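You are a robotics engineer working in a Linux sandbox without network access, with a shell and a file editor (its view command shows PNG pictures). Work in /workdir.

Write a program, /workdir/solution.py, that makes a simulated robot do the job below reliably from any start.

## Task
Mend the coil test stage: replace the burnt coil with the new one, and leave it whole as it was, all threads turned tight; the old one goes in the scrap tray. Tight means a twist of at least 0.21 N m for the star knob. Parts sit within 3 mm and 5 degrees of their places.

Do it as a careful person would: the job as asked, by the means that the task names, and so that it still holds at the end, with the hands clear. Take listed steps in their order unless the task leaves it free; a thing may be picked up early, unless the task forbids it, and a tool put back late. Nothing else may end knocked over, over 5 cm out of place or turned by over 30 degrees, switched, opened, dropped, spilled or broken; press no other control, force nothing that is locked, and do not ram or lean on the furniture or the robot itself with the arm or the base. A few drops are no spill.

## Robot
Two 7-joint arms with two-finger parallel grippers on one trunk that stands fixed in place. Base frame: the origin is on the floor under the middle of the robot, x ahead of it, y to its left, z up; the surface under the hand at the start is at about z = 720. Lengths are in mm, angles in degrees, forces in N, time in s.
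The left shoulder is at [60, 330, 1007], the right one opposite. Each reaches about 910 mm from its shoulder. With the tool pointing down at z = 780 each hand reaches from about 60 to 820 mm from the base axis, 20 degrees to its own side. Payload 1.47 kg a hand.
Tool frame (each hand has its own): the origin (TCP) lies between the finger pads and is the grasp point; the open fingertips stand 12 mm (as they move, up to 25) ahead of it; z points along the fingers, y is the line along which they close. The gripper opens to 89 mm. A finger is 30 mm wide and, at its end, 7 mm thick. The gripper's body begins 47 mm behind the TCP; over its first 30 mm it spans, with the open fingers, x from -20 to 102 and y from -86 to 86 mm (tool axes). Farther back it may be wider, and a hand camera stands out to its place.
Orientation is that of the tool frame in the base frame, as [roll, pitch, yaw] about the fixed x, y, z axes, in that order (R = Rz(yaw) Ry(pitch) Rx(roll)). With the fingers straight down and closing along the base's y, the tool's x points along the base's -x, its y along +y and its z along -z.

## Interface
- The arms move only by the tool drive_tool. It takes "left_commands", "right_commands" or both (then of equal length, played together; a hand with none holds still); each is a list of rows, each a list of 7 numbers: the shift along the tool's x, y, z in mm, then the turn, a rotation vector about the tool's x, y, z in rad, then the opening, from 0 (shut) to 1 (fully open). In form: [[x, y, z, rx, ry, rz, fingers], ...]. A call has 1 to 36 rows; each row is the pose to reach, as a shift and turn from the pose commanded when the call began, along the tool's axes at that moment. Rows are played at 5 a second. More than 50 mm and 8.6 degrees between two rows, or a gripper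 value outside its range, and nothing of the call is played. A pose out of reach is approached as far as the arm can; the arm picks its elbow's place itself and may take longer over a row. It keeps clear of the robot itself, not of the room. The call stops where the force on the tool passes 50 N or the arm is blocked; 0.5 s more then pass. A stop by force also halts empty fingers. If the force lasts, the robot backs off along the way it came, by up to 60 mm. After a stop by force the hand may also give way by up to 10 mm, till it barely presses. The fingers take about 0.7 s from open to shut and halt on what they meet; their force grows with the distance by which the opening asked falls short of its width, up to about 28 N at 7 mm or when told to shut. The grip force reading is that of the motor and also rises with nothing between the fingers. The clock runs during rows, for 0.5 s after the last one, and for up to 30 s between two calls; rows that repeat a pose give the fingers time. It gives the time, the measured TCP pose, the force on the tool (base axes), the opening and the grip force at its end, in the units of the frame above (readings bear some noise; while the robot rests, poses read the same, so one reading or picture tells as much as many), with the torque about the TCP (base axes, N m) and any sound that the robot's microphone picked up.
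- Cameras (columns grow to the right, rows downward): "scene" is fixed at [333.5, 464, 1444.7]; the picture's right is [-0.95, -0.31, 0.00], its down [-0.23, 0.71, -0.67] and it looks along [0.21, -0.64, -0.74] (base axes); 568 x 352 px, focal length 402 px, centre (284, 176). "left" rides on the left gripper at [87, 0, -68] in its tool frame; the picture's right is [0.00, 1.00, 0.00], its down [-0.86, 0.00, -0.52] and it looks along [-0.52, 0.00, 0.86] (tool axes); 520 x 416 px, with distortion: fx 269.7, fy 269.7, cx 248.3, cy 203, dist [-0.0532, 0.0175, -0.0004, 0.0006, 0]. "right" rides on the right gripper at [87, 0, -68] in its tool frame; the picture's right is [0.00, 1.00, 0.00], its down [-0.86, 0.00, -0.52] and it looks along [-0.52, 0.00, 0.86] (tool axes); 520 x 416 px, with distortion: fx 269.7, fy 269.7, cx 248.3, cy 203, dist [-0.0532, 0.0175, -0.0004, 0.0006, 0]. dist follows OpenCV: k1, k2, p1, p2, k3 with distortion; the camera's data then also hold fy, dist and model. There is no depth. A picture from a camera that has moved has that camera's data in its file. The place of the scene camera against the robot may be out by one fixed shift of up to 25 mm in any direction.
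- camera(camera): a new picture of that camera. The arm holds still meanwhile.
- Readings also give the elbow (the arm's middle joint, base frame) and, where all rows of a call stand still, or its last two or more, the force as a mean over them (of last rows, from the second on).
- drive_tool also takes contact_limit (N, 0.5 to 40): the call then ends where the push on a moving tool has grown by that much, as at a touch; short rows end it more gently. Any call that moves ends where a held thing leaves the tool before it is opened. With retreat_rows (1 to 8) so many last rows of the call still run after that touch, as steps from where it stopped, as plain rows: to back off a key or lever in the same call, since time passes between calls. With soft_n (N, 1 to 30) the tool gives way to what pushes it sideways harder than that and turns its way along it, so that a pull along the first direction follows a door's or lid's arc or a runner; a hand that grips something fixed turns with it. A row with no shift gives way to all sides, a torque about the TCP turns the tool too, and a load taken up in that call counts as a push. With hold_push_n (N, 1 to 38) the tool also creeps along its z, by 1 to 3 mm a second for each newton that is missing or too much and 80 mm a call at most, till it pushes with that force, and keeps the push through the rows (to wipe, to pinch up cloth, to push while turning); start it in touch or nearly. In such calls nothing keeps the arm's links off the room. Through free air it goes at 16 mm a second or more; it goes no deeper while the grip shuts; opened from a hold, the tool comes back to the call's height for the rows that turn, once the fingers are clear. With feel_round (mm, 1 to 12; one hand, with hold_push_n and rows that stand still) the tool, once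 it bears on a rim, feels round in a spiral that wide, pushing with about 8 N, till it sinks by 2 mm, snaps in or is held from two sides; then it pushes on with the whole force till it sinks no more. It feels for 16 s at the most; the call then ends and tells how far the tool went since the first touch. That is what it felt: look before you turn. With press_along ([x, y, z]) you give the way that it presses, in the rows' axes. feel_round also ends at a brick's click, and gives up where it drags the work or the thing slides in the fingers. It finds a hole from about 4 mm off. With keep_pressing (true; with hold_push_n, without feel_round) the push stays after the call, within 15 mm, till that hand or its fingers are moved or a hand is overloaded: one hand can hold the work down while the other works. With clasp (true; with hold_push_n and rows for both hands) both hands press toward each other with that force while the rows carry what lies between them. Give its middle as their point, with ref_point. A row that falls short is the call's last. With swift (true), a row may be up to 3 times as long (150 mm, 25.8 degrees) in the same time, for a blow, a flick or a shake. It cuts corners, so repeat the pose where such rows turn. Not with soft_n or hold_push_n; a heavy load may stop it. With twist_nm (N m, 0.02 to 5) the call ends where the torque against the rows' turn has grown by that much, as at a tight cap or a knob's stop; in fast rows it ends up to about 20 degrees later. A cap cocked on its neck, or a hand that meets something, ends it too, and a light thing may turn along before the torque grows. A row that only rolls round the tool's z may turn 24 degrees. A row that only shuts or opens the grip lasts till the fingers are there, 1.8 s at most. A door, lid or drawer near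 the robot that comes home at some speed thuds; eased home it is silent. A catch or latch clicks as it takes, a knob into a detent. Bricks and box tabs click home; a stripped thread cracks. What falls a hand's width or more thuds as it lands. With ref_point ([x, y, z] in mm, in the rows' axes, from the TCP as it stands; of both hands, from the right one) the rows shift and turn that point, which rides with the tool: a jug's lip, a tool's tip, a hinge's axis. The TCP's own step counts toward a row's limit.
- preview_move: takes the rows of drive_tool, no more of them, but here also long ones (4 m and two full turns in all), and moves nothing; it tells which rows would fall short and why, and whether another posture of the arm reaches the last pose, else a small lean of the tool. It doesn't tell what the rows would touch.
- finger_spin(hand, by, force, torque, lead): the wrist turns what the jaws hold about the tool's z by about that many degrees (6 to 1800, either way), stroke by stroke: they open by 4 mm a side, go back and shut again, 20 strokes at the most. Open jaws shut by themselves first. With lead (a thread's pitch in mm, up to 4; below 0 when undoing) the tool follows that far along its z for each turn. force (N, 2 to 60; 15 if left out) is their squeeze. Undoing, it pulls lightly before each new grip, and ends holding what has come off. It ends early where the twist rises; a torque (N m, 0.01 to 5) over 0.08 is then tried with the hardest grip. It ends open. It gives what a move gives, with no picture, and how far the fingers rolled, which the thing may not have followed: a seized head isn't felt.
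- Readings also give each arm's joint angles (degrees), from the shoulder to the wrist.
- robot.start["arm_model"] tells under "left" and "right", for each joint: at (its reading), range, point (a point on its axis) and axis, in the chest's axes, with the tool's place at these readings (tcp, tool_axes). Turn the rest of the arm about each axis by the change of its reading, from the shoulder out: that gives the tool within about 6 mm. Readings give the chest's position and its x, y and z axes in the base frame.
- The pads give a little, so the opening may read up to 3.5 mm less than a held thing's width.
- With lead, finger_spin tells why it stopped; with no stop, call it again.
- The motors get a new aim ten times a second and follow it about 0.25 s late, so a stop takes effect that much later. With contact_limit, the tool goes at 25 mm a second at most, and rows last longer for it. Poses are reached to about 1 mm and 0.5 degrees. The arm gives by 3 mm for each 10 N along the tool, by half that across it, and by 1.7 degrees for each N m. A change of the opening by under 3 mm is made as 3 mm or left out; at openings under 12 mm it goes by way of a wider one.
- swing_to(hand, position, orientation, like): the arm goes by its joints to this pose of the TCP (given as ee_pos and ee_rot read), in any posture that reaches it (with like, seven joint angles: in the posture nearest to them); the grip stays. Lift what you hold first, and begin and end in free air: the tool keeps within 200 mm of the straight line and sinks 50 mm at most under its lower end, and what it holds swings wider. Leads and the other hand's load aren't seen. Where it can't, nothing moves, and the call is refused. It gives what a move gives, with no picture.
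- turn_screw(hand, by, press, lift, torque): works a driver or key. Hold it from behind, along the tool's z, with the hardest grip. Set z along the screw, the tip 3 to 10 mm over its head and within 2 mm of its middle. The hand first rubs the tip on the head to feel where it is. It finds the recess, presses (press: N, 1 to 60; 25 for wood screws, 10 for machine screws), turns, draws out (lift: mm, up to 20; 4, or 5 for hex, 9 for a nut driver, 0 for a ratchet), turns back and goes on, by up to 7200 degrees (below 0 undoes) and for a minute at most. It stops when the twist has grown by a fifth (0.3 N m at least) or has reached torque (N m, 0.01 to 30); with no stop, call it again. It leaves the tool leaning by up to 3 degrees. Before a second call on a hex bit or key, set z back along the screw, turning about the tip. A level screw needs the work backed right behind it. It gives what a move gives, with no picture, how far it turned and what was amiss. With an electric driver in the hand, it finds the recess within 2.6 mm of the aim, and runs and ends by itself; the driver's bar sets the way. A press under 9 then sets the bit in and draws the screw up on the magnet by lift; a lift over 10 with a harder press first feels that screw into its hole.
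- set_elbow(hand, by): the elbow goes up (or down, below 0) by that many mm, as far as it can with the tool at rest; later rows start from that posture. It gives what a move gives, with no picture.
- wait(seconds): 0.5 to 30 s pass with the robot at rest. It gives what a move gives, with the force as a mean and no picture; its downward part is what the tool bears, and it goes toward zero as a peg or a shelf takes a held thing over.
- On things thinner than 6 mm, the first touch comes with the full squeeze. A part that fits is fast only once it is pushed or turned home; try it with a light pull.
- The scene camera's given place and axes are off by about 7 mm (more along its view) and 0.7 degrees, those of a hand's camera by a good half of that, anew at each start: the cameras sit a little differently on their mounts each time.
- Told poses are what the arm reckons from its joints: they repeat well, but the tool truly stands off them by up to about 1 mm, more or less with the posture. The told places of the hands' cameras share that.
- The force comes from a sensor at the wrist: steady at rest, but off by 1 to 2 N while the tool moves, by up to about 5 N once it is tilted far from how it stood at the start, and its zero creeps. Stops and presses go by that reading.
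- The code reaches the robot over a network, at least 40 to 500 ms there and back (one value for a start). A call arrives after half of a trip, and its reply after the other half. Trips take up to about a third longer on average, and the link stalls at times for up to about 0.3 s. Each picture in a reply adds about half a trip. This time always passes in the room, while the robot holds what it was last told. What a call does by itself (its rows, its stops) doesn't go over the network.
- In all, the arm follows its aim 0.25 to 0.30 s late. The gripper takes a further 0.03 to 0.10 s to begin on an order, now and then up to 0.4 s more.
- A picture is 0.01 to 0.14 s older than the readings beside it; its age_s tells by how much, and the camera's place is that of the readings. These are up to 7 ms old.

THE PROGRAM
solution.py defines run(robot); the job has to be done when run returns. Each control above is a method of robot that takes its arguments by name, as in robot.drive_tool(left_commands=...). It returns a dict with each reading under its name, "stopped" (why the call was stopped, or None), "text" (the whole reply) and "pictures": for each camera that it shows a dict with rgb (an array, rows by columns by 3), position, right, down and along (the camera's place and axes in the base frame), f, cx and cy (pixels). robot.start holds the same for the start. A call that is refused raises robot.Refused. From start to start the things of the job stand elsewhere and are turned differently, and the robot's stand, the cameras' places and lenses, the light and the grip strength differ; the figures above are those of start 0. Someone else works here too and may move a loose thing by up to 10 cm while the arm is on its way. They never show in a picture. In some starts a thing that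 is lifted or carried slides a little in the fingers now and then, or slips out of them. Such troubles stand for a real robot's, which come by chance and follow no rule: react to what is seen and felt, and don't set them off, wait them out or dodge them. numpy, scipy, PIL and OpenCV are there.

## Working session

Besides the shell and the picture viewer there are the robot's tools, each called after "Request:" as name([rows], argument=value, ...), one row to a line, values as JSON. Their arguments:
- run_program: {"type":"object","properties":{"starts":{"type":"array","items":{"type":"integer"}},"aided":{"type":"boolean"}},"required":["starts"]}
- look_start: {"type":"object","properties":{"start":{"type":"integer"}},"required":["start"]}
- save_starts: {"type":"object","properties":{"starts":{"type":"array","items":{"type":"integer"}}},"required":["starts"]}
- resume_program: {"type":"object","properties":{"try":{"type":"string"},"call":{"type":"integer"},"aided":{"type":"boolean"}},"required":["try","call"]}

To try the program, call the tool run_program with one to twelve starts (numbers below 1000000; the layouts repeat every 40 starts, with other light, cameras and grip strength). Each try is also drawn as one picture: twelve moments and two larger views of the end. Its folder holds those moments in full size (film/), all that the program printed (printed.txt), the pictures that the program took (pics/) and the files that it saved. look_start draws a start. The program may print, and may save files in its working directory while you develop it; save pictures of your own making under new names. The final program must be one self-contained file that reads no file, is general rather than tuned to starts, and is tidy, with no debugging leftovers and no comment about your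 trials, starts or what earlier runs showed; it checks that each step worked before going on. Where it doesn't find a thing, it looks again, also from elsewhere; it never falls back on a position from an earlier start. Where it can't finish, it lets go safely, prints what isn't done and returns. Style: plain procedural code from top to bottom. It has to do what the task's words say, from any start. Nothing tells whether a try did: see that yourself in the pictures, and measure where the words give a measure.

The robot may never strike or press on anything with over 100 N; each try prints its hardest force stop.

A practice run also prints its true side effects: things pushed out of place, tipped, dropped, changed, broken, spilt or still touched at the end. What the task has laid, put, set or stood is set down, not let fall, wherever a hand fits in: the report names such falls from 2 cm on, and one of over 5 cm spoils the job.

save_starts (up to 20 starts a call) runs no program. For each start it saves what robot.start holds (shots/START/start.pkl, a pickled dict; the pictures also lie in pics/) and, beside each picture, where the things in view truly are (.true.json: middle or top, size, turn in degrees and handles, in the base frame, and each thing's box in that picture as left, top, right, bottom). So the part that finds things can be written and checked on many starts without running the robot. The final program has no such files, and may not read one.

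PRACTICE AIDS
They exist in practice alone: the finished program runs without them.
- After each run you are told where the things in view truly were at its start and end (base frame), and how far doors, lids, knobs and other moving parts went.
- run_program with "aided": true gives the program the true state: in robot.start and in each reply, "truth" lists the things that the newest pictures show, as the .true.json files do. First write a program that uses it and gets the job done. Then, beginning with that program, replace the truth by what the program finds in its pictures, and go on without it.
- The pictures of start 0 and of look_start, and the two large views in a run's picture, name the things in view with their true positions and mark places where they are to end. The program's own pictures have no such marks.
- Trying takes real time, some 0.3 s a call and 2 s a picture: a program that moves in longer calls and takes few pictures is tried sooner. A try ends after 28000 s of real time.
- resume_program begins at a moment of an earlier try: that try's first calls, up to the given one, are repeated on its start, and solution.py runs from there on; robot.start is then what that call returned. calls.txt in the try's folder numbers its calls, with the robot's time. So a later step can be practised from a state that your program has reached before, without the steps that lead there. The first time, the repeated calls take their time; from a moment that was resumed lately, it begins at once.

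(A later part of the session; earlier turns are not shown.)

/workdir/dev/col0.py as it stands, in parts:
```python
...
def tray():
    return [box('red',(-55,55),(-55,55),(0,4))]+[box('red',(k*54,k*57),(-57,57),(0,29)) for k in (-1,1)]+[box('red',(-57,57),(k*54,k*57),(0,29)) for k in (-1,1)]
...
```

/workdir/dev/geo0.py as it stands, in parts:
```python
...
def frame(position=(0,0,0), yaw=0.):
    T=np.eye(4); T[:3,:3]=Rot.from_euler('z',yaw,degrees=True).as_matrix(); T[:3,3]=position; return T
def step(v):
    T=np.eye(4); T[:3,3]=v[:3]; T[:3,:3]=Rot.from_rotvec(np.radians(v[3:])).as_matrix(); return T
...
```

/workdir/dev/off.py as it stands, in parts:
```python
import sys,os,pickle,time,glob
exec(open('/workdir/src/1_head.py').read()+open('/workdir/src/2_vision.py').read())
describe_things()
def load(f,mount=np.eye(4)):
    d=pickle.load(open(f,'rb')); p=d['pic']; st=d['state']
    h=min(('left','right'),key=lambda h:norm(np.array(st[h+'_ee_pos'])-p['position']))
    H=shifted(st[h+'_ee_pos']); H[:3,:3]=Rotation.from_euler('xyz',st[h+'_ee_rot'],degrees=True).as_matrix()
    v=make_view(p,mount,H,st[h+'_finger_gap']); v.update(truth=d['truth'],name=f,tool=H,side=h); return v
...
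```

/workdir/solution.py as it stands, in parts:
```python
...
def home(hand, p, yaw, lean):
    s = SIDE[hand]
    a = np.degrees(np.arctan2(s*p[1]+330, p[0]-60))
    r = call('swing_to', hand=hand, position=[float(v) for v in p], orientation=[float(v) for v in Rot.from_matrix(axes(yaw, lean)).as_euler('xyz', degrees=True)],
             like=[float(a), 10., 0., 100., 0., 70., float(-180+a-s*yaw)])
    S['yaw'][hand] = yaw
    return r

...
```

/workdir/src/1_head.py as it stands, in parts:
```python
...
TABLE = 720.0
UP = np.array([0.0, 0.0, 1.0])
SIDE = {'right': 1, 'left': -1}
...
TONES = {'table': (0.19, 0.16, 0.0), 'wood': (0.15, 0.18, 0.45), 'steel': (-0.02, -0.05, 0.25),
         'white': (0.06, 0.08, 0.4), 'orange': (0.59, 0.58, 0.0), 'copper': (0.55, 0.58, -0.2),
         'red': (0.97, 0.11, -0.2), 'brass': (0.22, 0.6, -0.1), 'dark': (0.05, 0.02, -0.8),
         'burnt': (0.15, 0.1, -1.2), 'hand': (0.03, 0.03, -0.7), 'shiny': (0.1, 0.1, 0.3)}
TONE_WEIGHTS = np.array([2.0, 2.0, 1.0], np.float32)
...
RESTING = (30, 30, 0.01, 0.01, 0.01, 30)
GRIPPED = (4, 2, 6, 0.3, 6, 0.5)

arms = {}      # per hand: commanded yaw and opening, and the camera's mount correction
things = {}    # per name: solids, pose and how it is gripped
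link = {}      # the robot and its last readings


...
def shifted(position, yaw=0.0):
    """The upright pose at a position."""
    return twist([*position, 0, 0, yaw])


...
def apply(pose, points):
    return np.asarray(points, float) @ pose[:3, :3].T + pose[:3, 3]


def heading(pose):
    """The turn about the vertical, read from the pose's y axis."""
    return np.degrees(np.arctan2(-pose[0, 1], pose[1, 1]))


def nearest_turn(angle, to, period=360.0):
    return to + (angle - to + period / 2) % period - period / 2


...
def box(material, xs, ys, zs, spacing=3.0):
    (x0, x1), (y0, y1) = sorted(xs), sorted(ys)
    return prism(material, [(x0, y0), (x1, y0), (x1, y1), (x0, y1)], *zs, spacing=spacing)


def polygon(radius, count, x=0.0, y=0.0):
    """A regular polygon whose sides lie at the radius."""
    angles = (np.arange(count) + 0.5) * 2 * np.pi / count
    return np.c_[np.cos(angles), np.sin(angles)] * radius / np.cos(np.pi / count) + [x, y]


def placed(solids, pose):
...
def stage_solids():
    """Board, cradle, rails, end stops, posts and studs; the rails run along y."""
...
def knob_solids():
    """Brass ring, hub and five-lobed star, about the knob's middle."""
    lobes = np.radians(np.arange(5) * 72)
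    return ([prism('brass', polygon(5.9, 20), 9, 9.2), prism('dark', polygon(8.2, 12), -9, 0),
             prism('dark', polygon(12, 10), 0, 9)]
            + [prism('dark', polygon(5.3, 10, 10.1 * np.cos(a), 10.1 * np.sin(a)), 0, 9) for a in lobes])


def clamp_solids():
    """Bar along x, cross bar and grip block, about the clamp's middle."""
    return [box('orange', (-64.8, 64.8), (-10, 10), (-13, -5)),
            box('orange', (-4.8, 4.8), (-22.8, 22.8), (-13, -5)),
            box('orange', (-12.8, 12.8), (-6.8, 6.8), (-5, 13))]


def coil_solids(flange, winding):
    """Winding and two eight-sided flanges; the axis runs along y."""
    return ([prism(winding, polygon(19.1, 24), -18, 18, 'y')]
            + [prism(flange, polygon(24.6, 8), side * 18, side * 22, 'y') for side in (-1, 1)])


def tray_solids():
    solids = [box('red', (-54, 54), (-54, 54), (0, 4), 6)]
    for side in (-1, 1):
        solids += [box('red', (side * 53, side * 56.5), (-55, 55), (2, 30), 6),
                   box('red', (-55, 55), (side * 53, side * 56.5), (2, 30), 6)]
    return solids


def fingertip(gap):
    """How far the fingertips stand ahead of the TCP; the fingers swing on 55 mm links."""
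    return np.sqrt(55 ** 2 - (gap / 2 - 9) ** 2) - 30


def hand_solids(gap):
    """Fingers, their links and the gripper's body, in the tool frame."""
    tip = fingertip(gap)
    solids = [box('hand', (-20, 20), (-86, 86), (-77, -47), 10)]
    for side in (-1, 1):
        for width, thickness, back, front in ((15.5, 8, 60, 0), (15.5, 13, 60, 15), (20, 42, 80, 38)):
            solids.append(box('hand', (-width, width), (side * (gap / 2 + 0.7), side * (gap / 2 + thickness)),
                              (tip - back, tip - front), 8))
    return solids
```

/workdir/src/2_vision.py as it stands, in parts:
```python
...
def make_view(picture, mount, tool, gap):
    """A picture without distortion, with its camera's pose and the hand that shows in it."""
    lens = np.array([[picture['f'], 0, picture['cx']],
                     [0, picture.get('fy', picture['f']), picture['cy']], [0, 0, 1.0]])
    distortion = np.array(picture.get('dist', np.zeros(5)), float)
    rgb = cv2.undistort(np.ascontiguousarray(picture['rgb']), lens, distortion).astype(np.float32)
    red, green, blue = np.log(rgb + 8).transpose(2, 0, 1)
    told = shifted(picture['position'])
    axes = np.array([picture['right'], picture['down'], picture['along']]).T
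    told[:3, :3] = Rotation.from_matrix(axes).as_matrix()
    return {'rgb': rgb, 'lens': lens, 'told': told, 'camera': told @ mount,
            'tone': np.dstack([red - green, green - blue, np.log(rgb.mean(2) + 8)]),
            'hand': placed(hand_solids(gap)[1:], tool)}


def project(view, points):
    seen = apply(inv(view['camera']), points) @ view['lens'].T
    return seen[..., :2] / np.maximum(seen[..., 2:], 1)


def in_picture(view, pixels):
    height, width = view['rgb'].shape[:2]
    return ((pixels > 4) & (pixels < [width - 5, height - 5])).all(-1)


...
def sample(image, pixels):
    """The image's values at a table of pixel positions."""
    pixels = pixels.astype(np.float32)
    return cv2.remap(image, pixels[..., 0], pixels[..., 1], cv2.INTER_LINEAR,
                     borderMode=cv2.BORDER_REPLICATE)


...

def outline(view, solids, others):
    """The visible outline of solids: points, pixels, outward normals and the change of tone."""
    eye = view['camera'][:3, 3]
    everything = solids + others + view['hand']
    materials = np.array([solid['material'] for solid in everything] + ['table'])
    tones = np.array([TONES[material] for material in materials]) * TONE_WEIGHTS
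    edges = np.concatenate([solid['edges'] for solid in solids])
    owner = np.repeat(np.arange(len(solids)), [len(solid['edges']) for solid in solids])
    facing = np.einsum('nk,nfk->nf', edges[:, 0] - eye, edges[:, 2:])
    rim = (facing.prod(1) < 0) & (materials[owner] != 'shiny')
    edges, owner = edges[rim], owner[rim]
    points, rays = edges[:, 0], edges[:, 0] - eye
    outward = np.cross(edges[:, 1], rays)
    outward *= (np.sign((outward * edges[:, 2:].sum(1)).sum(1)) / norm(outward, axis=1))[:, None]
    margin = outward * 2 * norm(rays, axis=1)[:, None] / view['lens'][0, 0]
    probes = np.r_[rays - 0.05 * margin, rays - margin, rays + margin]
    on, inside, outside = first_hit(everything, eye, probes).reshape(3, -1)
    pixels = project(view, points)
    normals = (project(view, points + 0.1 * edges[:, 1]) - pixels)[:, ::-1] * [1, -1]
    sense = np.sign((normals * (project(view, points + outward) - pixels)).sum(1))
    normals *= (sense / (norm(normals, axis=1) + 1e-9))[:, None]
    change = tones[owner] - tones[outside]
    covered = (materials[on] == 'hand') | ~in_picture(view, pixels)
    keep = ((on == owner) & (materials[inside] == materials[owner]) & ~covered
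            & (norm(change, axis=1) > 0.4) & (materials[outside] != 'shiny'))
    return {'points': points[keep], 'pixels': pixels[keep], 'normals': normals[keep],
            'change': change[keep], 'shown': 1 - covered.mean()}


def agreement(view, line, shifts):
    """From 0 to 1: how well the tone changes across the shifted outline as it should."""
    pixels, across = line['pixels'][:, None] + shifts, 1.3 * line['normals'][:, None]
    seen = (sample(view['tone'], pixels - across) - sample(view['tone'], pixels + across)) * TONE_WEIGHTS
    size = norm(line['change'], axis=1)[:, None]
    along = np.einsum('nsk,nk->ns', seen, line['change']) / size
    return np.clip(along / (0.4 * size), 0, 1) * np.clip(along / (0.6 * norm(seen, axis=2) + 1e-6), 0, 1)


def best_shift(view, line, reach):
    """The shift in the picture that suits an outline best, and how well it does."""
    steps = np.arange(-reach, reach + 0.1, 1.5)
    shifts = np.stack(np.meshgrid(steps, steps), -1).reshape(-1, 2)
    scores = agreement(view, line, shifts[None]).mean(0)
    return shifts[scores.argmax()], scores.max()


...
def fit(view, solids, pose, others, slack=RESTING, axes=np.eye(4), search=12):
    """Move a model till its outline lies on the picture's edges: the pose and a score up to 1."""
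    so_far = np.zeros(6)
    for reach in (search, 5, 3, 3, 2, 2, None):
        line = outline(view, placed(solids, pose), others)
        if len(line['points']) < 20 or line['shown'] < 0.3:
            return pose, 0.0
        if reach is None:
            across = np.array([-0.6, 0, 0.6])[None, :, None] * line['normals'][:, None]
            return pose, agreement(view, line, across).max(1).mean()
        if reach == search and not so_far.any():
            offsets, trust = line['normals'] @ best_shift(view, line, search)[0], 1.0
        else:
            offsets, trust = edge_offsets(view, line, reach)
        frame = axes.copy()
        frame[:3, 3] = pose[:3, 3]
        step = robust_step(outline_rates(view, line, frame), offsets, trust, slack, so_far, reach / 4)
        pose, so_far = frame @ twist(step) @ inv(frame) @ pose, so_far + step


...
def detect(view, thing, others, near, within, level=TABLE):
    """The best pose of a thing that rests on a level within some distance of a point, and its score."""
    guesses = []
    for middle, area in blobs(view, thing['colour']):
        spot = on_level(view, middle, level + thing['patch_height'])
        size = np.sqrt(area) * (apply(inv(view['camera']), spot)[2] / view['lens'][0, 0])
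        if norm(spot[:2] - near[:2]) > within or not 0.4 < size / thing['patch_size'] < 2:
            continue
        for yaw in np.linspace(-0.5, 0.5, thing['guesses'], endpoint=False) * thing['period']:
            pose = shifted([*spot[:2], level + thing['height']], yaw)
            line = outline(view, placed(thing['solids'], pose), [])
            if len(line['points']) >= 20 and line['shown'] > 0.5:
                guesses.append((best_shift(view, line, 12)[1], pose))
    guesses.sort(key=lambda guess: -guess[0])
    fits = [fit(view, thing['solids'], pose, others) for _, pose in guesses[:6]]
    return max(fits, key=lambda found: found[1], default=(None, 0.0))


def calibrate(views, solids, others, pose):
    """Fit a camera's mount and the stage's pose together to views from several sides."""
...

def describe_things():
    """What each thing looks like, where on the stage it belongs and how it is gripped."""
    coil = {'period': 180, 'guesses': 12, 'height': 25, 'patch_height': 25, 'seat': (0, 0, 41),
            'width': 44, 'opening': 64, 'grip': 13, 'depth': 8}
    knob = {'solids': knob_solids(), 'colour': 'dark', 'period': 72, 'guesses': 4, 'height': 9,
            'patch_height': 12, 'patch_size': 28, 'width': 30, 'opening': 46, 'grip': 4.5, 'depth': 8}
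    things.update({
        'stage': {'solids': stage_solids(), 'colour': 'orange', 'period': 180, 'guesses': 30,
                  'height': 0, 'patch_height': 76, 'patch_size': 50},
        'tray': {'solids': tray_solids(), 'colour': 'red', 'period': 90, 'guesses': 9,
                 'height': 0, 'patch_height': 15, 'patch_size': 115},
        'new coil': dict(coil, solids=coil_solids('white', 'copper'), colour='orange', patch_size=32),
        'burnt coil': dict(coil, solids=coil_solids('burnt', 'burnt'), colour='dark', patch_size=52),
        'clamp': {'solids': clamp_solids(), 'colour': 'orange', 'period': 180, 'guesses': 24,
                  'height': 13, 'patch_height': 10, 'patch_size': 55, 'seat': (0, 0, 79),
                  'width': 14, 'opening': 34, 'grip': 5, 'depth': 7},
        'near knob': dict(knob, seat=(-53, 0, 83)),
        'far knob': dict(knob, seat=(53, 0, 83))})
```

View /workdir/dev/a.png

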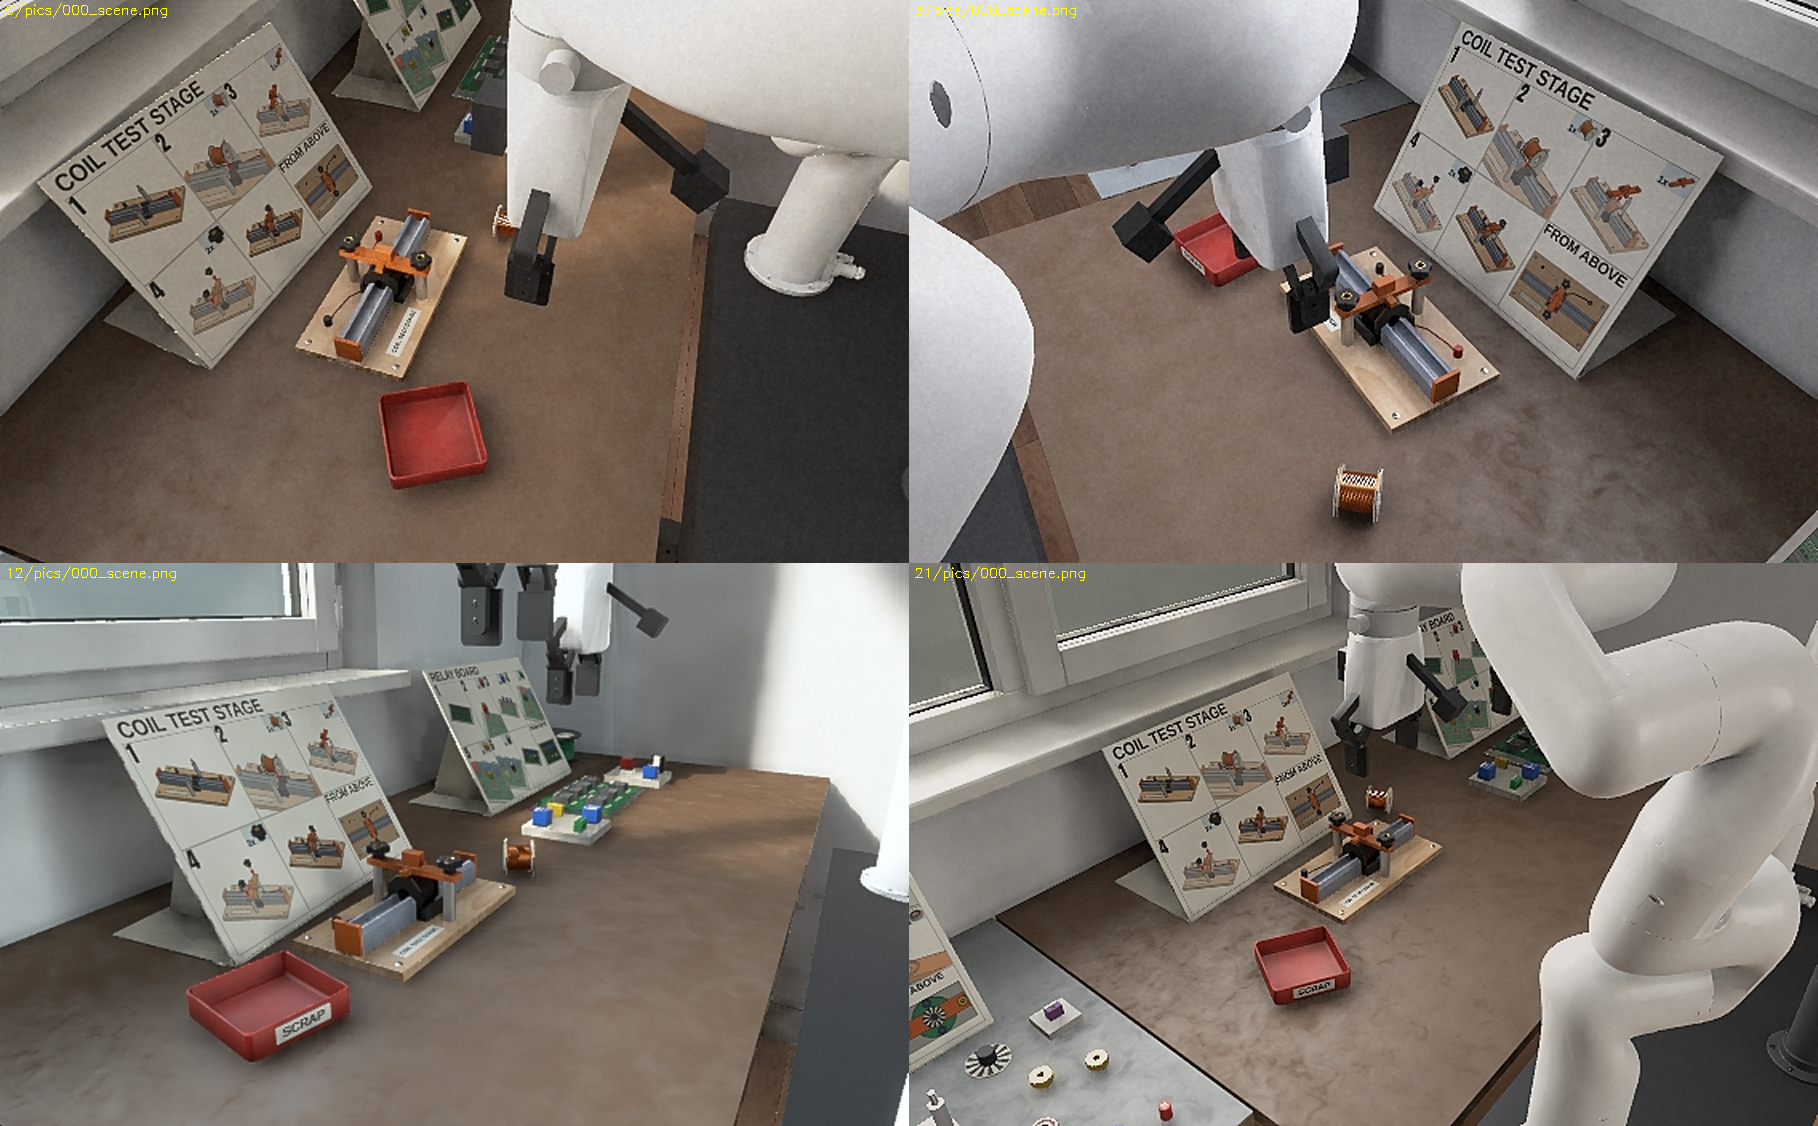

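```bash
cd /workdir/src; python3 - <<'EOF'
p='1_head.py'; s=open(p).read()
s=s.replace("""arms = {}      # per hand: commanded yaw and opening, and the camera's mount correction
things = {}    # per name: solids, pose and how it is gripped
link = {}      # the robot and its last readings
""","""CLEAR = TABLE + 106    # what is carried stays above this, and so above the stage's knobs
HOVER = 45             # the last look is taken this far above a grasp
SEEN = 0.6             # the least score of a fit that counts as seeing a thing
PITCH = 1.25           # of the knobs' thread
TIGHT = 0.33           # N m aimed for; 0.21 is asked

arms = {}      # per hand: yaw, opening, what it holds, and the camera's mount correction
things = {}    # per name: solids, pose and how it is gripped
job = {}       # the robot, its last readings and what is known of the table


class Mishap(Exception):
    \"\"\"A step didn't go as it should.\"\"\"
""")
s=s.replace("polygon(19.1, 24), -18, 18, 'y')","polygon(19, 24), -18.3, 18.3, 'y')").replace("side * 18, side * 22, 'y')","side * 18.3, side * 21.9, 'y')")
s=s.replace("GRIPPED = (4, 2, 6, 0.3, 6, 0.5)","GRIPPED = (3, 2, 8, 0.5, 5, 1)")
s=s.replace("""    solids = [box('hand', (-20, 20), (-86, 86), (-77, -47), 10)]
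""","""    solids = [box('hand', (-20, 20), (-86, 86), (-120, -47), 10),
              box('hand', (20, 102), (-25, 25), (-120, -47), 10)]
""").replace('"""Fingers, their links and the gripper\'s body, in the tool frame."""','"""The gripper\'s body, the camera, then the fingers and their links, in the tool frame."""')
open(p,'w').write(s)
p='2_vision.py'; s=open(p).read()
s=s.replace("hand_solids(gap)[1:]","hand_solids(gap)[2:]")
s=s.replace("""def agreement(view, line, shifts):""","""def agreement(view, line, shifts, span=1.3):""").replace("shifts, 1.3 * line['normals']","shifts, span * line['normals']")
s=s.replace("""    steps = np.arange(-reach, reach + 0.1, 1.5)
    shifts = np.stack(np.meshgrid(steps, steps), -1).reshape(-1, 2)
    scores = agreement(view, line, shifts[None]).mean(0)
""","""    steps = np.linspace(-reach, reach, 23)
    shifts = np.stack(np.meshgrid(steps, steps), -1).reshape(-1, 2)
    scores = agreement(view, line, shifts[None], max(1.3, reach / 12)).mean(0)
""")
s=s.replace("""    for reach in (search, 5, 3, 3, 2, 2, None):
        line = outline(view, placed(solids, pose), others)
        if len(line['points']) < 20 or line['shown'] < 0.3:
            return pose, 0.0
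        if reach is None:
            across = np.array([-0.6, 0, 0.6])[None, :, None] * line['normals'][:, None]
            return pose, agreement(view, line, across).max(1).mean()
        if reach == search and not so_far.any():
""","""    for reach in (search, 5, 3, 3, 2, 2, None):
        line = outline(view, placed(solids, pose), others)
        if len(line['points']) < 20 or line['shown'] < 0.3:
            return pose, 0.0
        if reach is None:
            across = np.array([-0.6, 0, 0.6])[None, :, None] * line['normals'][:, None]
            return pose, agreement(view, line, across).max(1).mean()
        if reach == search:
""")
s=s.replace("""        size = np.sqrt(area) * (apply(inv(view['camera']), spot)[2] / view['lens'][0, 0])
        if norm(spot[:2] - near[:2]) > within or not 0.4 < size / thing['patch_size'] < 2:
            continue
""","""        size = thing['patch_size'] * view['lens'][0, 0] / apply(inv(view['camera']), spot)[2]
        if norm(spot[:2] - near[:2]) > within or not 0.4 < np.sqrt(area) / size < 2:
            continue
        search = max(12, 0.3 * size)
""").replace("""            if len(line['points']) >= 20 and line['shown'] > 0.5:
                guesses.append((best_shift(view, line, 12)[1], pose))
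    guesses.sort(key=lambda guess: -guess[0])
    fits = [fit(view, thing['solids'], pose, others) for _, pose in guesses[:6]]
    return max(fits, key=lambda found: found[1], default=(None, 0.0))
""","""            if len(line['points']) >= 20 and line['shown'] > 0.4:
                guesses.append((best_shift(view, line, search)[1], pose, search))
    guesses.sort(key=lambda guess: -guess[0])
    fits = [fit(view, thing['solids'], pose, others, search=search) for _, pose, search in guesses[:8]]
    fits = [found for found in fits if overlap(placed(thing['solids'], found[0]), others) < 6]
    return max(fits, key=lambda found: found[1], default=(None, 0.0))
""")
s=s.replace("""def outline(view, solids, others):""","""def overlap(solids, others):
    \"\"\"How deep two sets of solids reach into each other; below 0 where they stay apart.\"\"\"
    deepest = -np.inf
    for first, second in ((solids, others), (others, solids)) if others else ():
        points = np.concatenate([solid['edges'][:, 0] for solid in first])
        for solid in second:
            deepest = max(deepest, (solid['offsets'] - points @ solid['normals'].T).min(1).max())
    return deepest


def outline(view, solids, others):""")
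s=s[:s.index('def describe_things')]
open(p,'w').write(s)
EOF
cat > 3_arm.py <<'EOF'
# ---------------------------------------------------------------- moving an arm

def command(control, **arguments):
    reply = getattr(job['robot'], control)(**arguments)
    if 'right_ee_pos' in reply:
        job['readings'] = reply
    return reply


def reading(hand, name):
    return np.array(job['readings'][f'{hand}_{name}'], float)


def tool(hand):
    """The tool's measured pose."""
    pose = shifted(reading(hand, 'ee_pos'))
    pose[:3, :3] = Rotation.from_euler('xyz', reading(hand, 'ee_rot'), degrees=True).as_matrix()
    return pose


def tool_pose(position, yaw, lean):
    """Fingers down. At yaw 0 the camera is toward the robot; a lean below 0 raises the camera."""
    pose = shifted(position)
    pose[:3, :3] = Rotation.from_euler('ZXY', [180 + yaw, 180, -lean], degrees=True).as_matrix()
    return pose


def stance(hand):
    """The tool's position, yaw and lean."""
    pose = tool(hand)
    return pose[:3, 3], nearest_turn(heading(pose), arms[hand]['yaw']), -np.degrees(np.arcsin(pose[2, 0]))


def shoulder(hand):
    return np.array([60.0, -330.0 * SIDE[hand], 1007.0])


def middle_yaw(hand, position):
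    """The yaw in the middle of the wrist's range, at which the camera is on the far side."""
    away = position - shoulder(hand)
    return np.degrees(np.arctan2(away[1], away[0])) - 180 * SIDE[hand]


def reaches(hand, position, yaw, lean):
    """Whether the wrist, 247 behind the TCP and 76 to the side, is well within the arm's length."""
    along = tool_pose(position, yaw, lean)[:3, 2]
    back = shoulder(hand) - (position - 247 * along)
    return np.hypot(norm(np.cross(back, along)) - 76, back @ along) < 634


def drive(hand, rows, **limits):
    """Play rows and tell why they stopped, if they did. A held thing is kept track of."""
    arm = arms[hand]
    rows = [[*map(float, row), arm['opening'] / 89] for row in rows]
    stopped = command('drive_tool', **{f'{hand}_commands': rows}, **limits)['stopped']
    name = arm['holds']
    if name:
        things[name]['pose'] = tool(hand) @ arm['in_hand']
        if 'left the tool' in (stopped or '') or reading(hand, 'finger_gap') < things[name]['width'] - 6:
            things[name]['lost'] = True
            open_fingers(hand, things[name]['opening'])
            raise Mishap(f'the {name} slipped out of the fingers')
    return stopped


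def open_fingers(hand, opening):
    arms[hand].update(opening=opening, holds=None)
    drive(hand, np.zeros((2, 6)))


def move(hand, position, yaw=None, lean=None, step=40.0, **limits):
    """Go straight to a pose. With a limit, tell whether it ended at a touch."""
    while True:
        start, (here, old_yaw, old_lean) = tool(hand), stance(hand)
        yaw, lean = old_yaw if yaw is None else yaw, old_lean if lean is None else lean
        count = int(max(norm(position - here) / step, np.hypot(yaw - old_yaw, lean - old_lean) / 7.5)) + 1
        rows = []
        for part in np.arange(1, min(count, 36) + 1) / count:
            arms[hand]['yaw'] = old_yaw + (yaw - old_yaw) * part
            row = inv(start) @ tool_pose(here + (position - here) * part, arms[hand]['yaw'],
                                         old_lean + (lean - old_lean) * part)
            rows.append([*row[:3, 3], *Rotation.from_matrix(row[:3, :3]).as_rotvec()])
        stopped = drive(hand, rows, **limits)
        if stopped and not limits:
            raise Mishap(f'the {hand} arm was {stopped}')
        if stopped or count <= 36:
            return bool(stopped)


def settle(hand, position, yaw, lean, within):
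    """Correct the pose till the tool rests close to it."""
    for _ in range(5):
        command('wait', seconds=0.5)
        here, now_yaw, now_lean = stance(hand)
        if norm((here - position) * [1, 1, 0.4]) < within and np.hypot(now_yaw - yaw, now_lean - lean) < 0.5:
            return
        move(hand, position, yaw, lean, step=10)
    if norm(stance(hand)[0] - position) > 4:
        raise Mishap(f"the {hand} arm doesn't reach its pose")


def travel_height(hand):
    """The height of the TCP at which the fingers and their load pass over the stage."""
    name = arms[hand]['holds']
    if not name:
        return CLEAR + 40
    return CLEAR + things[name]['height'] + tool(hand)[2, 3] - things[name]['pose'][2, 3]


def travel(hand, position, yaw, lean):
    """Go up, across and carefully down to a pose, with the other hand out of the way."""
    other = 'left' if hand == 'right' else 'right'
    if not arms[other]['resting']:
        rest(other)
    cross_to(hand, np.array(position, float), yaw, lean)
    arms[hand]['resting'] = False


def cross_to(hand, position, yaw, lean):
    here, old_yaw, _ = stance(hand)
    if norm((position - here)[:2]) > 15 or abs(yaw - old_yaw) > 20:
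        safe = travel_height(hand)
        if here[2] < safe - 2:
            move(hand, np.array([*here[:2], safe]))
        move(hand, np.array([*position[:2], max(position[2], safe)]), yaw, lean)
    if position[2] > travel_height(hand) - 1 or position[2] > stance(hand)[0][2] + 5:
        move(hand, position, yaw, lean)
    elif move(hand, position, yaw, lean, step=5, contact_limit=8):
        move(hand, stance(hand)[0] + 20 * UP)
        raise Mishap(f'the {hand} hand met something on its way down')


def swing(hand, position, yaw):
    """Take the elbow-up posture that leaves the wrist half a turn to either side."""
    bearing = SIDE[hand] * middle_yaw(hand, position) + 180
    angles = Rotation.from_matrix(tool_pose(position, yaw, 0)[:3, :3]).as_euler('xyz', degrees=True)
    command('swing_to', hand=hand, position=position.tolist(), orientation=angles.tolist(),
            like=[float(angle) for angle in (bearing, 10, 0, 100, 0, 70, bearing - 180 - SIDE[hand] * yaw)])
    arms[hand]['yaw'] = yaw


def rest(hand):
    """Withdraw a hand to its own side, well above the table."""
    position, yaw = np.array([420.0, -400.0 * SIDE[hand], TABLE + 280]), -180.0 * SIDE[hand]
    cross_to(hand, position, yaw, 0)
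    if abs(reading(hand, 'joint angles')[2]) > 30:
        swing(hand, position, yaw)
    arms[hand]['resting'] = True


EOF
cat > 4_find.py <<'EOF'
# ---------------------------------------------------------------- knowing where things are

def describe_things():
    """What each thing looks like, where on the stage it belongs and how it is gripped.

    height: of its origin when it rests; period: the turn after which it looks the same;
    colour, patch_height, patch_size: the patch that gives it away in a picture;
    grip: the height above its origin that the pads take; depth: how far the tips go past that;
    entry: how far above its seat it begins to engage.
    """
    coil = {'period': 180, 'guesses': 12, 'height': 25, 'patch_height': 25, 'seat': (0, 0, 41),
            'entry': 25, 'width': 44, 'opening': 64, 'grip': 13, 'depth': 8}
    knob = {'solids': knob_solids(), 'colour': 'dark', 'period': 72, 'guesses': 4, 'height': 9,
            'patch_height': 12, 'patch_size': 28, 'entry': 8, 'width': 29, 'opening': 44,
            'grip': 4.5, 'depth': 8}
    things.clear()
    things.update({
        'stage': {'solids': stage_solids(), 'colour': 'orange', 'period': 180, 'guesses': 30,
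                  'height': 0, 'patch_height': 76, 'patch_size': 50},
        'tray': {'solids': tray_solids(), 'colour': 'red', 'period': 90, 'guesses': 9,
                 'height': 0, 'patch_height': 15, 'patch_size': 115},
        'new coil': dict(coil, solids=coil_solids('white', 'copper'), colour='orange', patch_size=32),
        'burnt coil': dict(coil, solids=coil_solids('burnt', 'burnt'), colour='dark', patch_size=52),
        'clamp': {'solids': clamp_solids(), 'colour': 'orange', 'period': 180, 'guesses': 24,
                  'height': 13, 'patch_height': 10, 'patch_size': 55, 'seat': (0, 0, 79),
                  'entry': 16, 'width': 14, 'opening': 34, 'grip': 5, 'depth': 7},
        'near knob': dict(knob, seat=(-53, 0, 83)),
        'far knob': dict(knob, seat=(53, 0, 83))})
    for thing in things.values():
        thing.update(pose=None, lost=True)


def place(name):
    return things[name]['pose'][:3, 3]


def seat(name):
    return things['stage']['pose'] @ shifted(things[name]['seat'])


def on_seat(name):
    """Whether a thing is on or in its place on the stage, if not yet quite home."""
    if things[name]['lost'] or 'seat' not in things[name]:
        return False
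    off = place(name) - seat(name)[:3, 3]
    return norm(off[:2]) < 7 and abs(off[2]) < things[name]['entry'] + 2


def scenery(*without):
    """The solids of all things whose place is known."""
    return [solid for name, thing in things.items() if name not in without and not thing['lost']
            for solid in placed(thing['solids'], thing['pose'])]


def set_stage(pose):
    """Note the stage's pose; what sits on it moves along."""
    change = pose @ inv(things['stage']['pose'])
    held = [arm['holds'] for arm in arms.values()]
    for name in [name for name in things if on_seat(name) and name not in held] + ['stage']:
        things[name]['pose'] = change @ things[name]['pose']


def look(hand):
    """A view from a hand's camera. It also follows the held thing and the stage, where that is near."""
    command('wait', seconds=0.5)
    arm = arms[hand]
    picture = command('camera', camera=hand)['pictures'][hand]
    view = make_view(picture, arm['mount'], tool(hand), reading(hand, 'finger_gap'))
    name = arm['holds']
    if name:
        things[name]['pose'] = tool(hand) @ arm['in_hand']
        if not refit(view, name, GRIPPED, shifted((0, 0, 0), heading(tool(hand))), search=24):
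            raise Mishap(f"the {name} doesn't sit in the fingers as it should")
        arm['in_hand'] = inv(tool(hand)) @ things[name]['pose']
    if arm['calibrated'] and norm((tool(hand)[:3, 3] - place('stage'))[:2]) < 90:
        pose, score = fit(view, things['stage']['solids'], things['stage']['pose'], scenery('stage'))
        if score > SEEN:
            set_stage(pose)
    return view


def refit(view, name, slack=RESTING, axes=np.eye(4), search=15):
    """Look for a thing close to where it is thought to be; tell whether it is there."""
    thing, others = things[name], scenery(name)
    turns = (0,)
    if 'knob' in name:
        turns, slack = (0, 18, 36, 54), (*slack[:5], 20)
    fits = [fit(view, thing['solids'], thing['pose'] @ shifted((0, 0, 0), turn), others, slack, axes, search)
            for turn in turns]
    pose, score = max(fits, key=lambda found: found[1])
    if score > SEEN:
        thing.update(pose=pose, lost=False)
    return score > SEEN


def spot(view, name):
    """Look for a thing anywhere in a view; tell whether it is there."""
    thing, others = things[name], scenery(name)
    first_time = thing['pose'] is None
    near, within = (np.array([550.0, 0]), 550) if first_time else (place(name), 300)
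    levels = (0,) if first_time or name == 'tray' else (0, 4, 12)
    found = [detect(view, thing, others, near, within, TABLE + level) for level in levels]
    if not first_time and 'seat' in thing and norm((near - seat(name)[:3, 3])[:2]) < 40:
        pose, score = fit(view, thing['solids'], seat(name), others)
        found.append((pose, score * (overlap(placed(thing['solids'], pose), others) < 3)))
    pose, score = max(found, key=lambda one: one[1])
    if score > SEEN:
        thing.update(pose=pose, lost=False)
    return score > SEEN


def lookouts(name):
    """Poses to look from: above where a thing was last, then all over the table."""
    if things[name]['pose'] is not None:
        last = np.array([*place(name)[:2], TABLE + 190])
        hand = min(SIDE, key=lambda side: norm(last - shoulder(side)))
        for turn in (0, 80, -80):
            yaw = middle_yaw(hand, last) + turn
            yield hand, within_reach(hand, last, yaw, 0), yaw, 0
    for x, y, z, yaw in ((470, -220, 290, -12), (520, -260, 250, -180), (560, -20, 240, -180),
                         (420, -40, 250, -20), (600, -330, 220, -25)):
        for hand, side in SIDE.items():
            yield hand, np.array([x, y * side, TABLE + z]), yaw * side, 0


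def within_reach(hand, position, yaw, lean):
    """The position, drawn toward the shoulder as far as need be."""
    position = np.array(position, float)
    while not reaches(hand, position, yaw, lean):
        position += 0.005 * (shoulder(hand) - position) * [1, 1, 0]
    return position


def search(name):
    """Look from one place after another till a thing is found."""
    things[name]['lost'] = True
    for hand, position, yaw, lean in lookouts(name):
        travel(hand, position, yaw, lean)
        open_fingers(hand, 89)
        if spot(look(hand), name):
            return
    raise Mishap(f'the {name} is nowhere to be seen')


def calibrate_camera(hand):
    """View the whole stage from four poses, and learn from that how the hand's camera is mounted."""
    middle, side = middle_yaw(hand, place('stage')), SIDE[hand]
    views = []
    for yaw, height, lean in ((middle + 85 * side, 160, -12), (-180 * side, 180, -12),
                              (-180 * side, 146, 0), (middle - 85 * side, 160, -12)):
        travel(hand, within_reach(hand, place('stage') + height * UP, yaw, lean), yaw, lean)
        views.append(look(hand))
    loose = [solid for name in things if on_seat(name)
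             for solid in placed(things[name]['solids'], shifted(things[name]['seat']))]
    rings = [solid for solid in loose if solid['material'] == 'brass']
    rest_of_them = [solid for solid in loose if solid['material'] != 'brass']
    mount, pose, score = calibrate(views, things['stage']['solids'] + rings, rest_of_them,
                                   things['stage']['pose'])
    if score < SEEN:
        raise Mishap(f"the {hand} camera's views of the stage don't agree")
    arms[hand].update(mount=mount, calibrated=True)
    set_stage(pose)


def survey():
    """Find the stage, the tray and the new coil, and calibrate both cameras."""
    for hand in ('left', 'right'):
        swing(hand, np.array([470.0, -220.0 * SIDE[hand], TABLE + 290]), -12.0 * SIDE[hand])
    views = [look(hand) for hand in SIDE]
    for name in ('stage', 'tray', 'new coil'):
        if not any(spot(view, name) for view in views):
            search(name)
        if name == 'stage':
            things[name]['pose'] = shifted(place(name), nearest_turn(heading(things[name]['pose']), 0, 180))
            for part in ('burnt coil', 'clamp', 'near knob', 'far knob'):
                things[part].update(pose=seat(part), lost=False)
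    for hand in sorted(SIDE, key=lambda side: -norm(place('stage') - shoulder(side))):
        calibrate_camera(hand)
    front = apply(things['stage']['pose'], (-185, 0, 240))
    travel(hand, front, -180 * SIDE[hand], 0)
    job['front'] = look(hand)


def parking_spot(name):
    """A pose for a thing on bare table, near the stage and away from all else."""
    view, thing, stage = job['front'], things[name], things['stage']['pose']
    tone = cv2.GaussianBlur(view['tone'], (0, 0), 1.2) * TONE_WEIGHTS
    edges = norm(np.dstack(np.gradient(tone, axis=(0, 1))), axis=2)
    odd = norm(tone[..., :2] - TONE_WEIGHTS[:2] * TONES['table'][:2], axis=2)
    clutter = (np.maximum(edges - 0.05, 0) + np.maximum(odd - 0.35, 0)).astype(np.float32)
    length = 75 if name == 'clamp' else 35
    patch = np.stack(np.meshgrid(np.arange(-length, length + 1, 2), np.arange(-36, 37, 2), [0]), -1)[:, :, 0]
    taken = np.concatenate([solid['edges'][:, 0] for solid in scenery(name)] + job['blocked'])
    taken = apply(inv(stage), taken)
    best = (np.inf, None)
    for x in range(-280, -165, 10):
        for y in range(-220, 221, 10):
            # The fingers need little room beside low things, their links more beside tall ones.
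            room = np.where(taken[:, 2] > 28, 95, 45)
            if ((np.abs(taken[:, 0] - x) < length + room - 40) & (np.abs(taken[:, 1] - y) < room)).any():
                continue
            pixels = project(view, apply(stage, patch + [x, y, 0]))
            unsure = sample(clutter, pixels).max() + 0.2 * (~in_picture(view, pixels)).mean()
            best = min(best, (np.hypot(x, y) + 3000 * unsure, (x, y)))
    if best[1] is None:
        raise Mishap(f'there is no room on the table for the {name}')
    return stage @ shifted((*best[1], thing['height']))


EOF
cat > 5_job.py <<'EOF'
# ---------------------------------------------------------------- picking and placing

def grasp_point(name, pose, yaw, lean):
    """Where the TCP goes to grip a thing at a pose; a leaning finger's corner keeps its height."""
    thing = things[name]
    pads = pose[:3, 3] + (thing['grip'] + 8 * np.sin(np.radians(abs(lean)))) * UP
    return pads - (fingertip(thing['width']) - thing['depth']) * tool_pose(pads, yaw, lean)[:3, 2]


def grip_yaws(name, hand, pose):
    """The yaws at which the jaws sit flat on a thing: on a knob, one lobe against two."""
    offset, period = (90, 36) if 'knob' in name else (0, 180)
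    middle = middle_yaw(hand, pose[:3, 3])
    first = nearest_turn(heading(pose) + offset, middle, period)
    return [yaw for yaw in first + period * np.arange(-4, 5) if abs(yaw - middle) < 150]


def serves(hand, name, pose, yaw, lean):
    """Whether a hand can grip a thing at a pose and lift it from there."""
    position = grasp_point(name, pose, yaw, lean)
    return reaches(hand, position + (CLEAR + things[name]['height'] - pose[2, 3]) * UP, yaw, lean)


def goal_yaw(hand, goal):
    return nearest_turn(heading(goal), -180 * SIDE[hand], 180)


def plan_strokes(name):
    """The hand, lean, middle yaw and length of the strokes that turn a knob on its stud."""
    pose = seat(name)
    hand = min(SIDE, key=lambda side: norm(pose[:3, 3] - shoulder(side)) - 5 * SIDE[side])
    middle = middle_yaw(hand, pose[:3, 3])
    for lean, span in ((0, 216), (-6, 144), (-10, 144), (-10, 108), (-14, 108), (-14, 72)):
        if all(serves(hand, name, pose, middle + part * span, lean) for part in (-0.6, 0.6)):
            return hand, lean, middle, span
    raise Mishap(f'the {name} is out of reach')


def plan_grasp(name, goal):
    """The hand, yaw and lean that serve both where a thing is and where it goes."""
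    thing, others, options = things[name], scenery(name), []
    choices = [(hand, lean) for hand in SIDE for lean in range(0, -31, -3)
               if serves(hand, name, goal, goal_yaw(hand, goal), lean)]
    if 'knob' in name and norm(goal[:3, 3] - seat(name)[:3, 3]) < 10:
        choices = [plan_strokes(name)[:2]]
    for hand, lean in choices:
        for yaw in grip_yaws(name, hand, thing['pose']):
            if serves(hand, name, thing['pose'], yaw, lean):
                pose = tool_pose(grasp_point(name, thing['pose'], yaw, lean), yaw, lean)
                tight = max(0, overlap(placed(hand_solids(thing['opening']), pose), others) + 2)
                effort = abs(yaw - middle_yaw(hand, place(name))) / 30 - lean + 4 * arms[hand]['resting']
                options.append((effort + 20 * tight, hand, yaw, lean))
    if not options:
        raise Mishap(f'the {name} is out of reach')
    return min(options)[1:]


def hover_over(name, goal):
    """Bring a hand above a thing and see that it still lies there: the hand, yaw and lean."""
    thing = things[name]
    for _ in range(5):
        if thing['lost']:
            search(name)
        hand, yaw, lean = plan_grasp(name, goal)
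        before = thing['pose']
        travel(hand, grasp_point(name, before, yaw, lean) + HOVER * UP, yaw, lean)
        open_fingers(hand, 80)
        view = look(hand)
        thing['lost'] = not (refit(view, name) or spot(view, name))
        if not thing['lost'] and norm(place(name) - before[:3, 3]) < 10:
            return hand, min(grip_yaws(name, hand, thing['pose']), key=lambda one: abs(one - yaw)), lean
    raise Mishap(f"the {name} can't be made out from close by")


def close_on(hand, name):
    """Shut the fingers and check that a thing of the right width is between them."""
    arms[hand]['opening'] = 0
    drive(hand, np.zeros((2, 6)))
    if not -4 < reading(hand, 'finger_gap') - things[name]['width'] < 3:
        open_fingers(hand, things[name]['opening'])
        raise Mishap(f'the fingers missed the {name}')


def take_hold(hand, name):
    arms[hand].update(holds=name, in_hand=inv(tool(hand)) @ things[name]['pose'])


def come_down(hand, name, yaw, lean):
    """Lower the open fingers round a thing."""
    position = grasp_point(name, things[name]['pose'], yaw, lean)
    open_fingers(hand, things[name]['opening'])
    cross_to(hand, position + 25 * UP, yaw, lean)
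    cross_to(hand, position, yaw, lean)
    settle(hand, position, yaw, lean, 0.8)


def lift(hand, by):
    """Draw the held thing straight up, easing off sideways where it binds."""
    top = stance(hand)[0][2] + by
    for _ in range(4):
        if not move(hand, np.array([*stance(hand)[0][:2], top]), step=4, contact_limit=12):
            return
        ease_off(hand)
    raise Mishap(f"the {arms[hand]['holds']} is stuck")


def ease_off(hand):
    """Give way to the sideways force on the tool."""
    command('wait', seconds=0.5)
    move(hand, stance(hand)[0] + (0.1 * reading(hand, 'contact_force') * [1, 1, 0]).clip(-1, 1))


def pick(name, goal):
    """Take a thing up with a hand that can bring it to its goal, and tell which hand that is."""
    if 'knob' in name and on_seat(name):
        return unscrew(name)
    hand, yaw, lean = hover_over(name, goal)
    if 'knob' in name and on_seat(name):
        return unscrew(name)
    come_down(hand, name, yaw, lean)
    close_on(hand, name)
    take_hold(hand, name)
    lift(hand, things[name]['entry'] + 5)
    return hand


def carrying_stance(hand, position, yaw):
    """The tool's position, yaw and lean that hold the thing level at a position."""
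    held = arms[hand]['in_hand']
    lean = float(np.clip(np.degrees(np.arctan2(-held[0, 2], -held[2, 2])), -35, 20))
    return position - tool_pose(position, yaw, lean)[:3, :3] @ held[:3, 3], yaw, lean


def carry_over(hand, position, yaw):
    """Carry the held thing to above a position, and look."""
    name = arms[hand]['holds']
    travel(hand, *carrying_stance(hand, np.array([*position[:2], CLEAR + things[name]['height']]), yaw))
    return look(hand)


def touch_down(hand, position, yaw, start):
    """Lower the held thing from some way above a position till it bears: how far above it that is."""
    name = arms[hand]['holds']
    above, yaw, lean = carrying_stance(hand, position + start * UP, yaw)
    cross_to(hand, above, yaw, lean)
    settle(hand, above, yaw, lean, 0.3)
    here = stance(hand)[0]
    touched = move(hand, here - (start + 8) * UP, step=1.5, contact_limit=4)
    if not touched:
        raise Mishap(f'nothing bears the {name}')
    return place(name)[2] - position[2]


def let_go(hand, pose):
    """Open the fingers, back off and see where the thing has come to rest."""
    name = arms[hand]['holds']
    open_fingers(hand, things[name]['opening'])
    things[name]['pose'] = shifted((*place(name)[:2], pose[2, 3]), heading(things[name]['pose']))
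    move(hand, stance(hand)[0] + HOVER * UP, step=15)
    if not refit(look(hand), name):
        things[name]['lost'] = True
        raise Mishap(f"the {name} isn't where it was set down")


def set_down(hand, goal, yaw):
    """Set the held thing down on a level surface."""
    name = arms[hand]['holds']
    cross_to(hand, *carrying_stance(hand, goal[:3, 3] + 25 * UP, yaw))
    look(hand)
    if touch_down(hand, goal[:3, 3], yaw, 8) > 4:
        raise Mishap(f'something lies under the {name}')
    let_go(hand, goal)


def put_on_table(hand):
    """Set the held thing down on a bare spot."""
    name = arms[hand]['holds']
    goal = parking_spot(name)
    try:
        set_down(hand, goal, goal_yaw(hand, goal))
    except Mishap:
        if arms[hand]['holds']:
            job['blocked'].append(goal[None, :3, 3] + 30 * UP)
        raise


def put_in_tray(hand):
    """Set the held thing down in the middle of the tray."""
    yaw = goal_yaw(hand, things['stage']['pose'])
    for _ in range(3):
        before = place('tray')
        view = carry_over(hand, before, yaw)
        things['tray']['lost'] = not (refit(view, 'tray') or spot(view, 'tray'))
        if things['tray']['lost']:
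            break
        if norm(place('tray') - before) < 15:
            return set_down(hand, tray_goal(), yaw)
    raise Mishap("the tray isn't where it was")


def tray_goal():
    return shifted(place('tray') + 29 * UP, heading(things['stage']['pose']))


def put_on_stage(hand):
    """Lower the held coil or clamp into its seat, feeling to either side where it doesn't enter."""
    name = arms[hand]['holds']
    thing = things[name]
    nudges = [(0, 0), (0, 0), (0, 0.7), (0, -0.7), (0, 1.4), (0, -1.4)]
    if name == 'clamp':
        nudges = [(0, 0), (0, 0), (1.2, 0), (-1.2, 0), (0, 1.2), (0, -1.2)]
    for nudge in nudges:
        yaw = stance(hand)[1] + nearest_turn(heading(seat(name)) - heading(thing['pose']), 0, 180)
        yaw = nearest_turn(yaw, -180 * SIDE[hand], 180)
        travel(hand, *carrying_stance(hand, seat(name)[:3, 3] + (thing['entry'] + 12) * UP, yaw))
        look(hand)
        yaw = stance(hand)[1] + nearest_turn(heading(seat(name)) - heading(thing['pose']), 0, 180)
        high = touch_down(hand, apply(seat(name), (*nudge, 0)), yaw, thing['entry'] + 3)
        for _ in range(4):
            if 2.5 < high < thing['entry'] - 3:
                ease_off(hand)
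                move(hand, stance(hand)[0] - (high + 4) * UP, step=1.5, contact_limit=6)
                high = place(name)[2] - seat(name)[2, 3]
        if high <= 2.5:
            return let_go(hand, seat(name))
        lift(hand, thing['entry'] + 5 - high)
    raise Mishap(f"the {name} doesn't go into its seat")


# ---------------------------------------------------------------- the knobs

def turn(hand, angle, lean, pace, pivot=None, **limits):
    """Turn about the vertical through a point of the tool frame; shut fingers follow the thread."""
    axis = tool_pose((0, 0, 0), 0, lean)[2, :3]
    pivot = np.array([0, 0, 16.5]) if pivot is None else pivot
    lead = PITCH / 360 if arms[hand]['opening'] == 0 else 0
    count = int(np.ceil(abs(angle) / pace))
    rows = []
    for part in angle * np.arange(1, count + 1) / count:
        spin = np.radians(part) * axis
        rows.append([*(pivot - Rotation.from_rotvec(spin).apply(pivot) + lead * part * axis), *spin])
    before = stance(hand)[1]
    stopped = drive(hand, np.round(rows, 6), **limits)
    arms[hand]['yaw'] = before + angle / 2
    arms[hand]['yaw'] = stance(hand)[1]
    if stopped and not limits:
        raise Mishap(f'the {hand} arm was {stopped}')
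    return bool(stopped), abs(arms[hand]['yaw'] - before)


def grip_again(hand, name, rise, yaw, lean):
    """Open, turn back to a yaw and grip a knob that stands some way up its stud.

    It tells the wrist's torque about the vertical before the fingers shut.
    """
    open_fingers(hand, things[name]['opening'])
    turn(hand, yaw - stance(hand)[1] + 0.01, lean, 8 if lean else 22)
    things[name]['pose'] = seat(name) @ shifted(rise * UP, yaw + 90)
    move(hand, grasp_point(name, things[name]['pose'], yaw, lean), yaw, lean)
    idle = reading(hand, 'wrist_torque')[2]
    close_on(hand, name)
    return idle


def comes_off(hand):
    """Pull lightly on the gripped knob; one that is off its thread comes up."""
    return not move(hand, stance(hand)[0] + 10 * UP, step=2, contact_limit=6)


def stroke_start(name, wanted):
    """The yaw near a wanted one at which the jaws sit flat on a knob."""
    return nearest_turn(heading(things[name]['pose']) + 90, wanted, 36)


def unscrew(name):
    """Turn a knob off its stud and lift it; tell which hand holds it."""
    hand, lean, middle, span = plan_strokes(name)
    travel(hand, grasp_point(name, seat(name), middle, lean) + 30 * UP, middle, lean)
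    open_fingers(hand, 80)
    if not refit(look(hand), name):
        things[name]['lost'] = True
        raise Mishap(f"the {name} isn't on its stud")
    yaw = stroke_start(name, middle - span / 2)
    rise = things[name].get('rise', 0)
    things[name]['pose'] = seat(name) @ shifted(rise * UP)
    move(hand, grasp_point(name, seat(name), yaw, lean) + 30 * UP, yaw, lean)
    come_down(hand, name, yaw, lean)
    for _ in range(3200 // span):
        grip_again(hand, name, rise, yaw, lean)
        turn(hand, span, lean, 8 if lean else 22)
        rise = things[name]['rise'] = min(rise + PITCH * span / 360, 7.3)
        things[name]['pose'] = seat(name) @ shifted(rise * UP, yaw + span + 90)
        take_hold(hand, name)
        if comes_off(hand):
            return hand
        arms[hand]['holds'] = None
    open_fingers(hand, things[name]['opening'])
    raise Mishap(f"the {name} doesn't come off")


def start_thread(hand, lean, yaw, span):
    """Set the held knob on its stud and give it a first turn that takes."""
    name = arms[hand]['holds']
    for nudge in ((0, 0), (0, 0), (1.5, 0), (-1.5, 0), (0, 1.5), (0, -1.5)):
        travel(hand, *carrying_stance(hand, seat(name)[:3, 3] + 22 * UP, yaw))
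        look(hand)
        if abs(touch_down(hand, apply(seat(name), (*nudge, 7.3)), yaw, 5)) < 3:
            move(hand, stance(hand)[0] - 0.6 * UP)
            turn(hand, -span, stance(hand)[2], 8, arms[hand]['in_hand'][:3, 3], twist_nm=0.15)
        if not comes_off(hand):
            return
    raise Mishap(f"the {name} doesn't take on its thread")


def screw_on(hand):
    """Screw the held knob down on its stud till it is tight."""
    name = arms[hand]['holds']
    _, lean, middle, span = plan_strokes(name)
    yaw = middle + span / 2
    start_thread(hand, lean, yaw, span)
    turned, snug, twist_held = span, False, 0
    for _ in range(3200 // span):
        rise = things[name]['rise'] = max(7.1 - PITCH * turned / 360, 0)
        idle = grip_again(hand, name, rise, yaw, lean)
        if snug:
            twist_held = tighten(hand, lean, idle)
            snug = twist_held > 0.15
            if twist_held >= TIGHT:
                break
        else:
            pace = 7 if lean or rise < 1.5 else 22
            snug, angle = turn(hand, -span, lean, pace, twist_nm=0.11)
            turned += angle
    things[name]['rise'] = 0
    take_hold(hand, name)
    let_go(hand, seat(name))
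    if twist_held < 0.26:
        raise Mishap(f"the {name} doesn't get tight")
    print(f'The {name} is tight at {twist_held:.2f} N m.')


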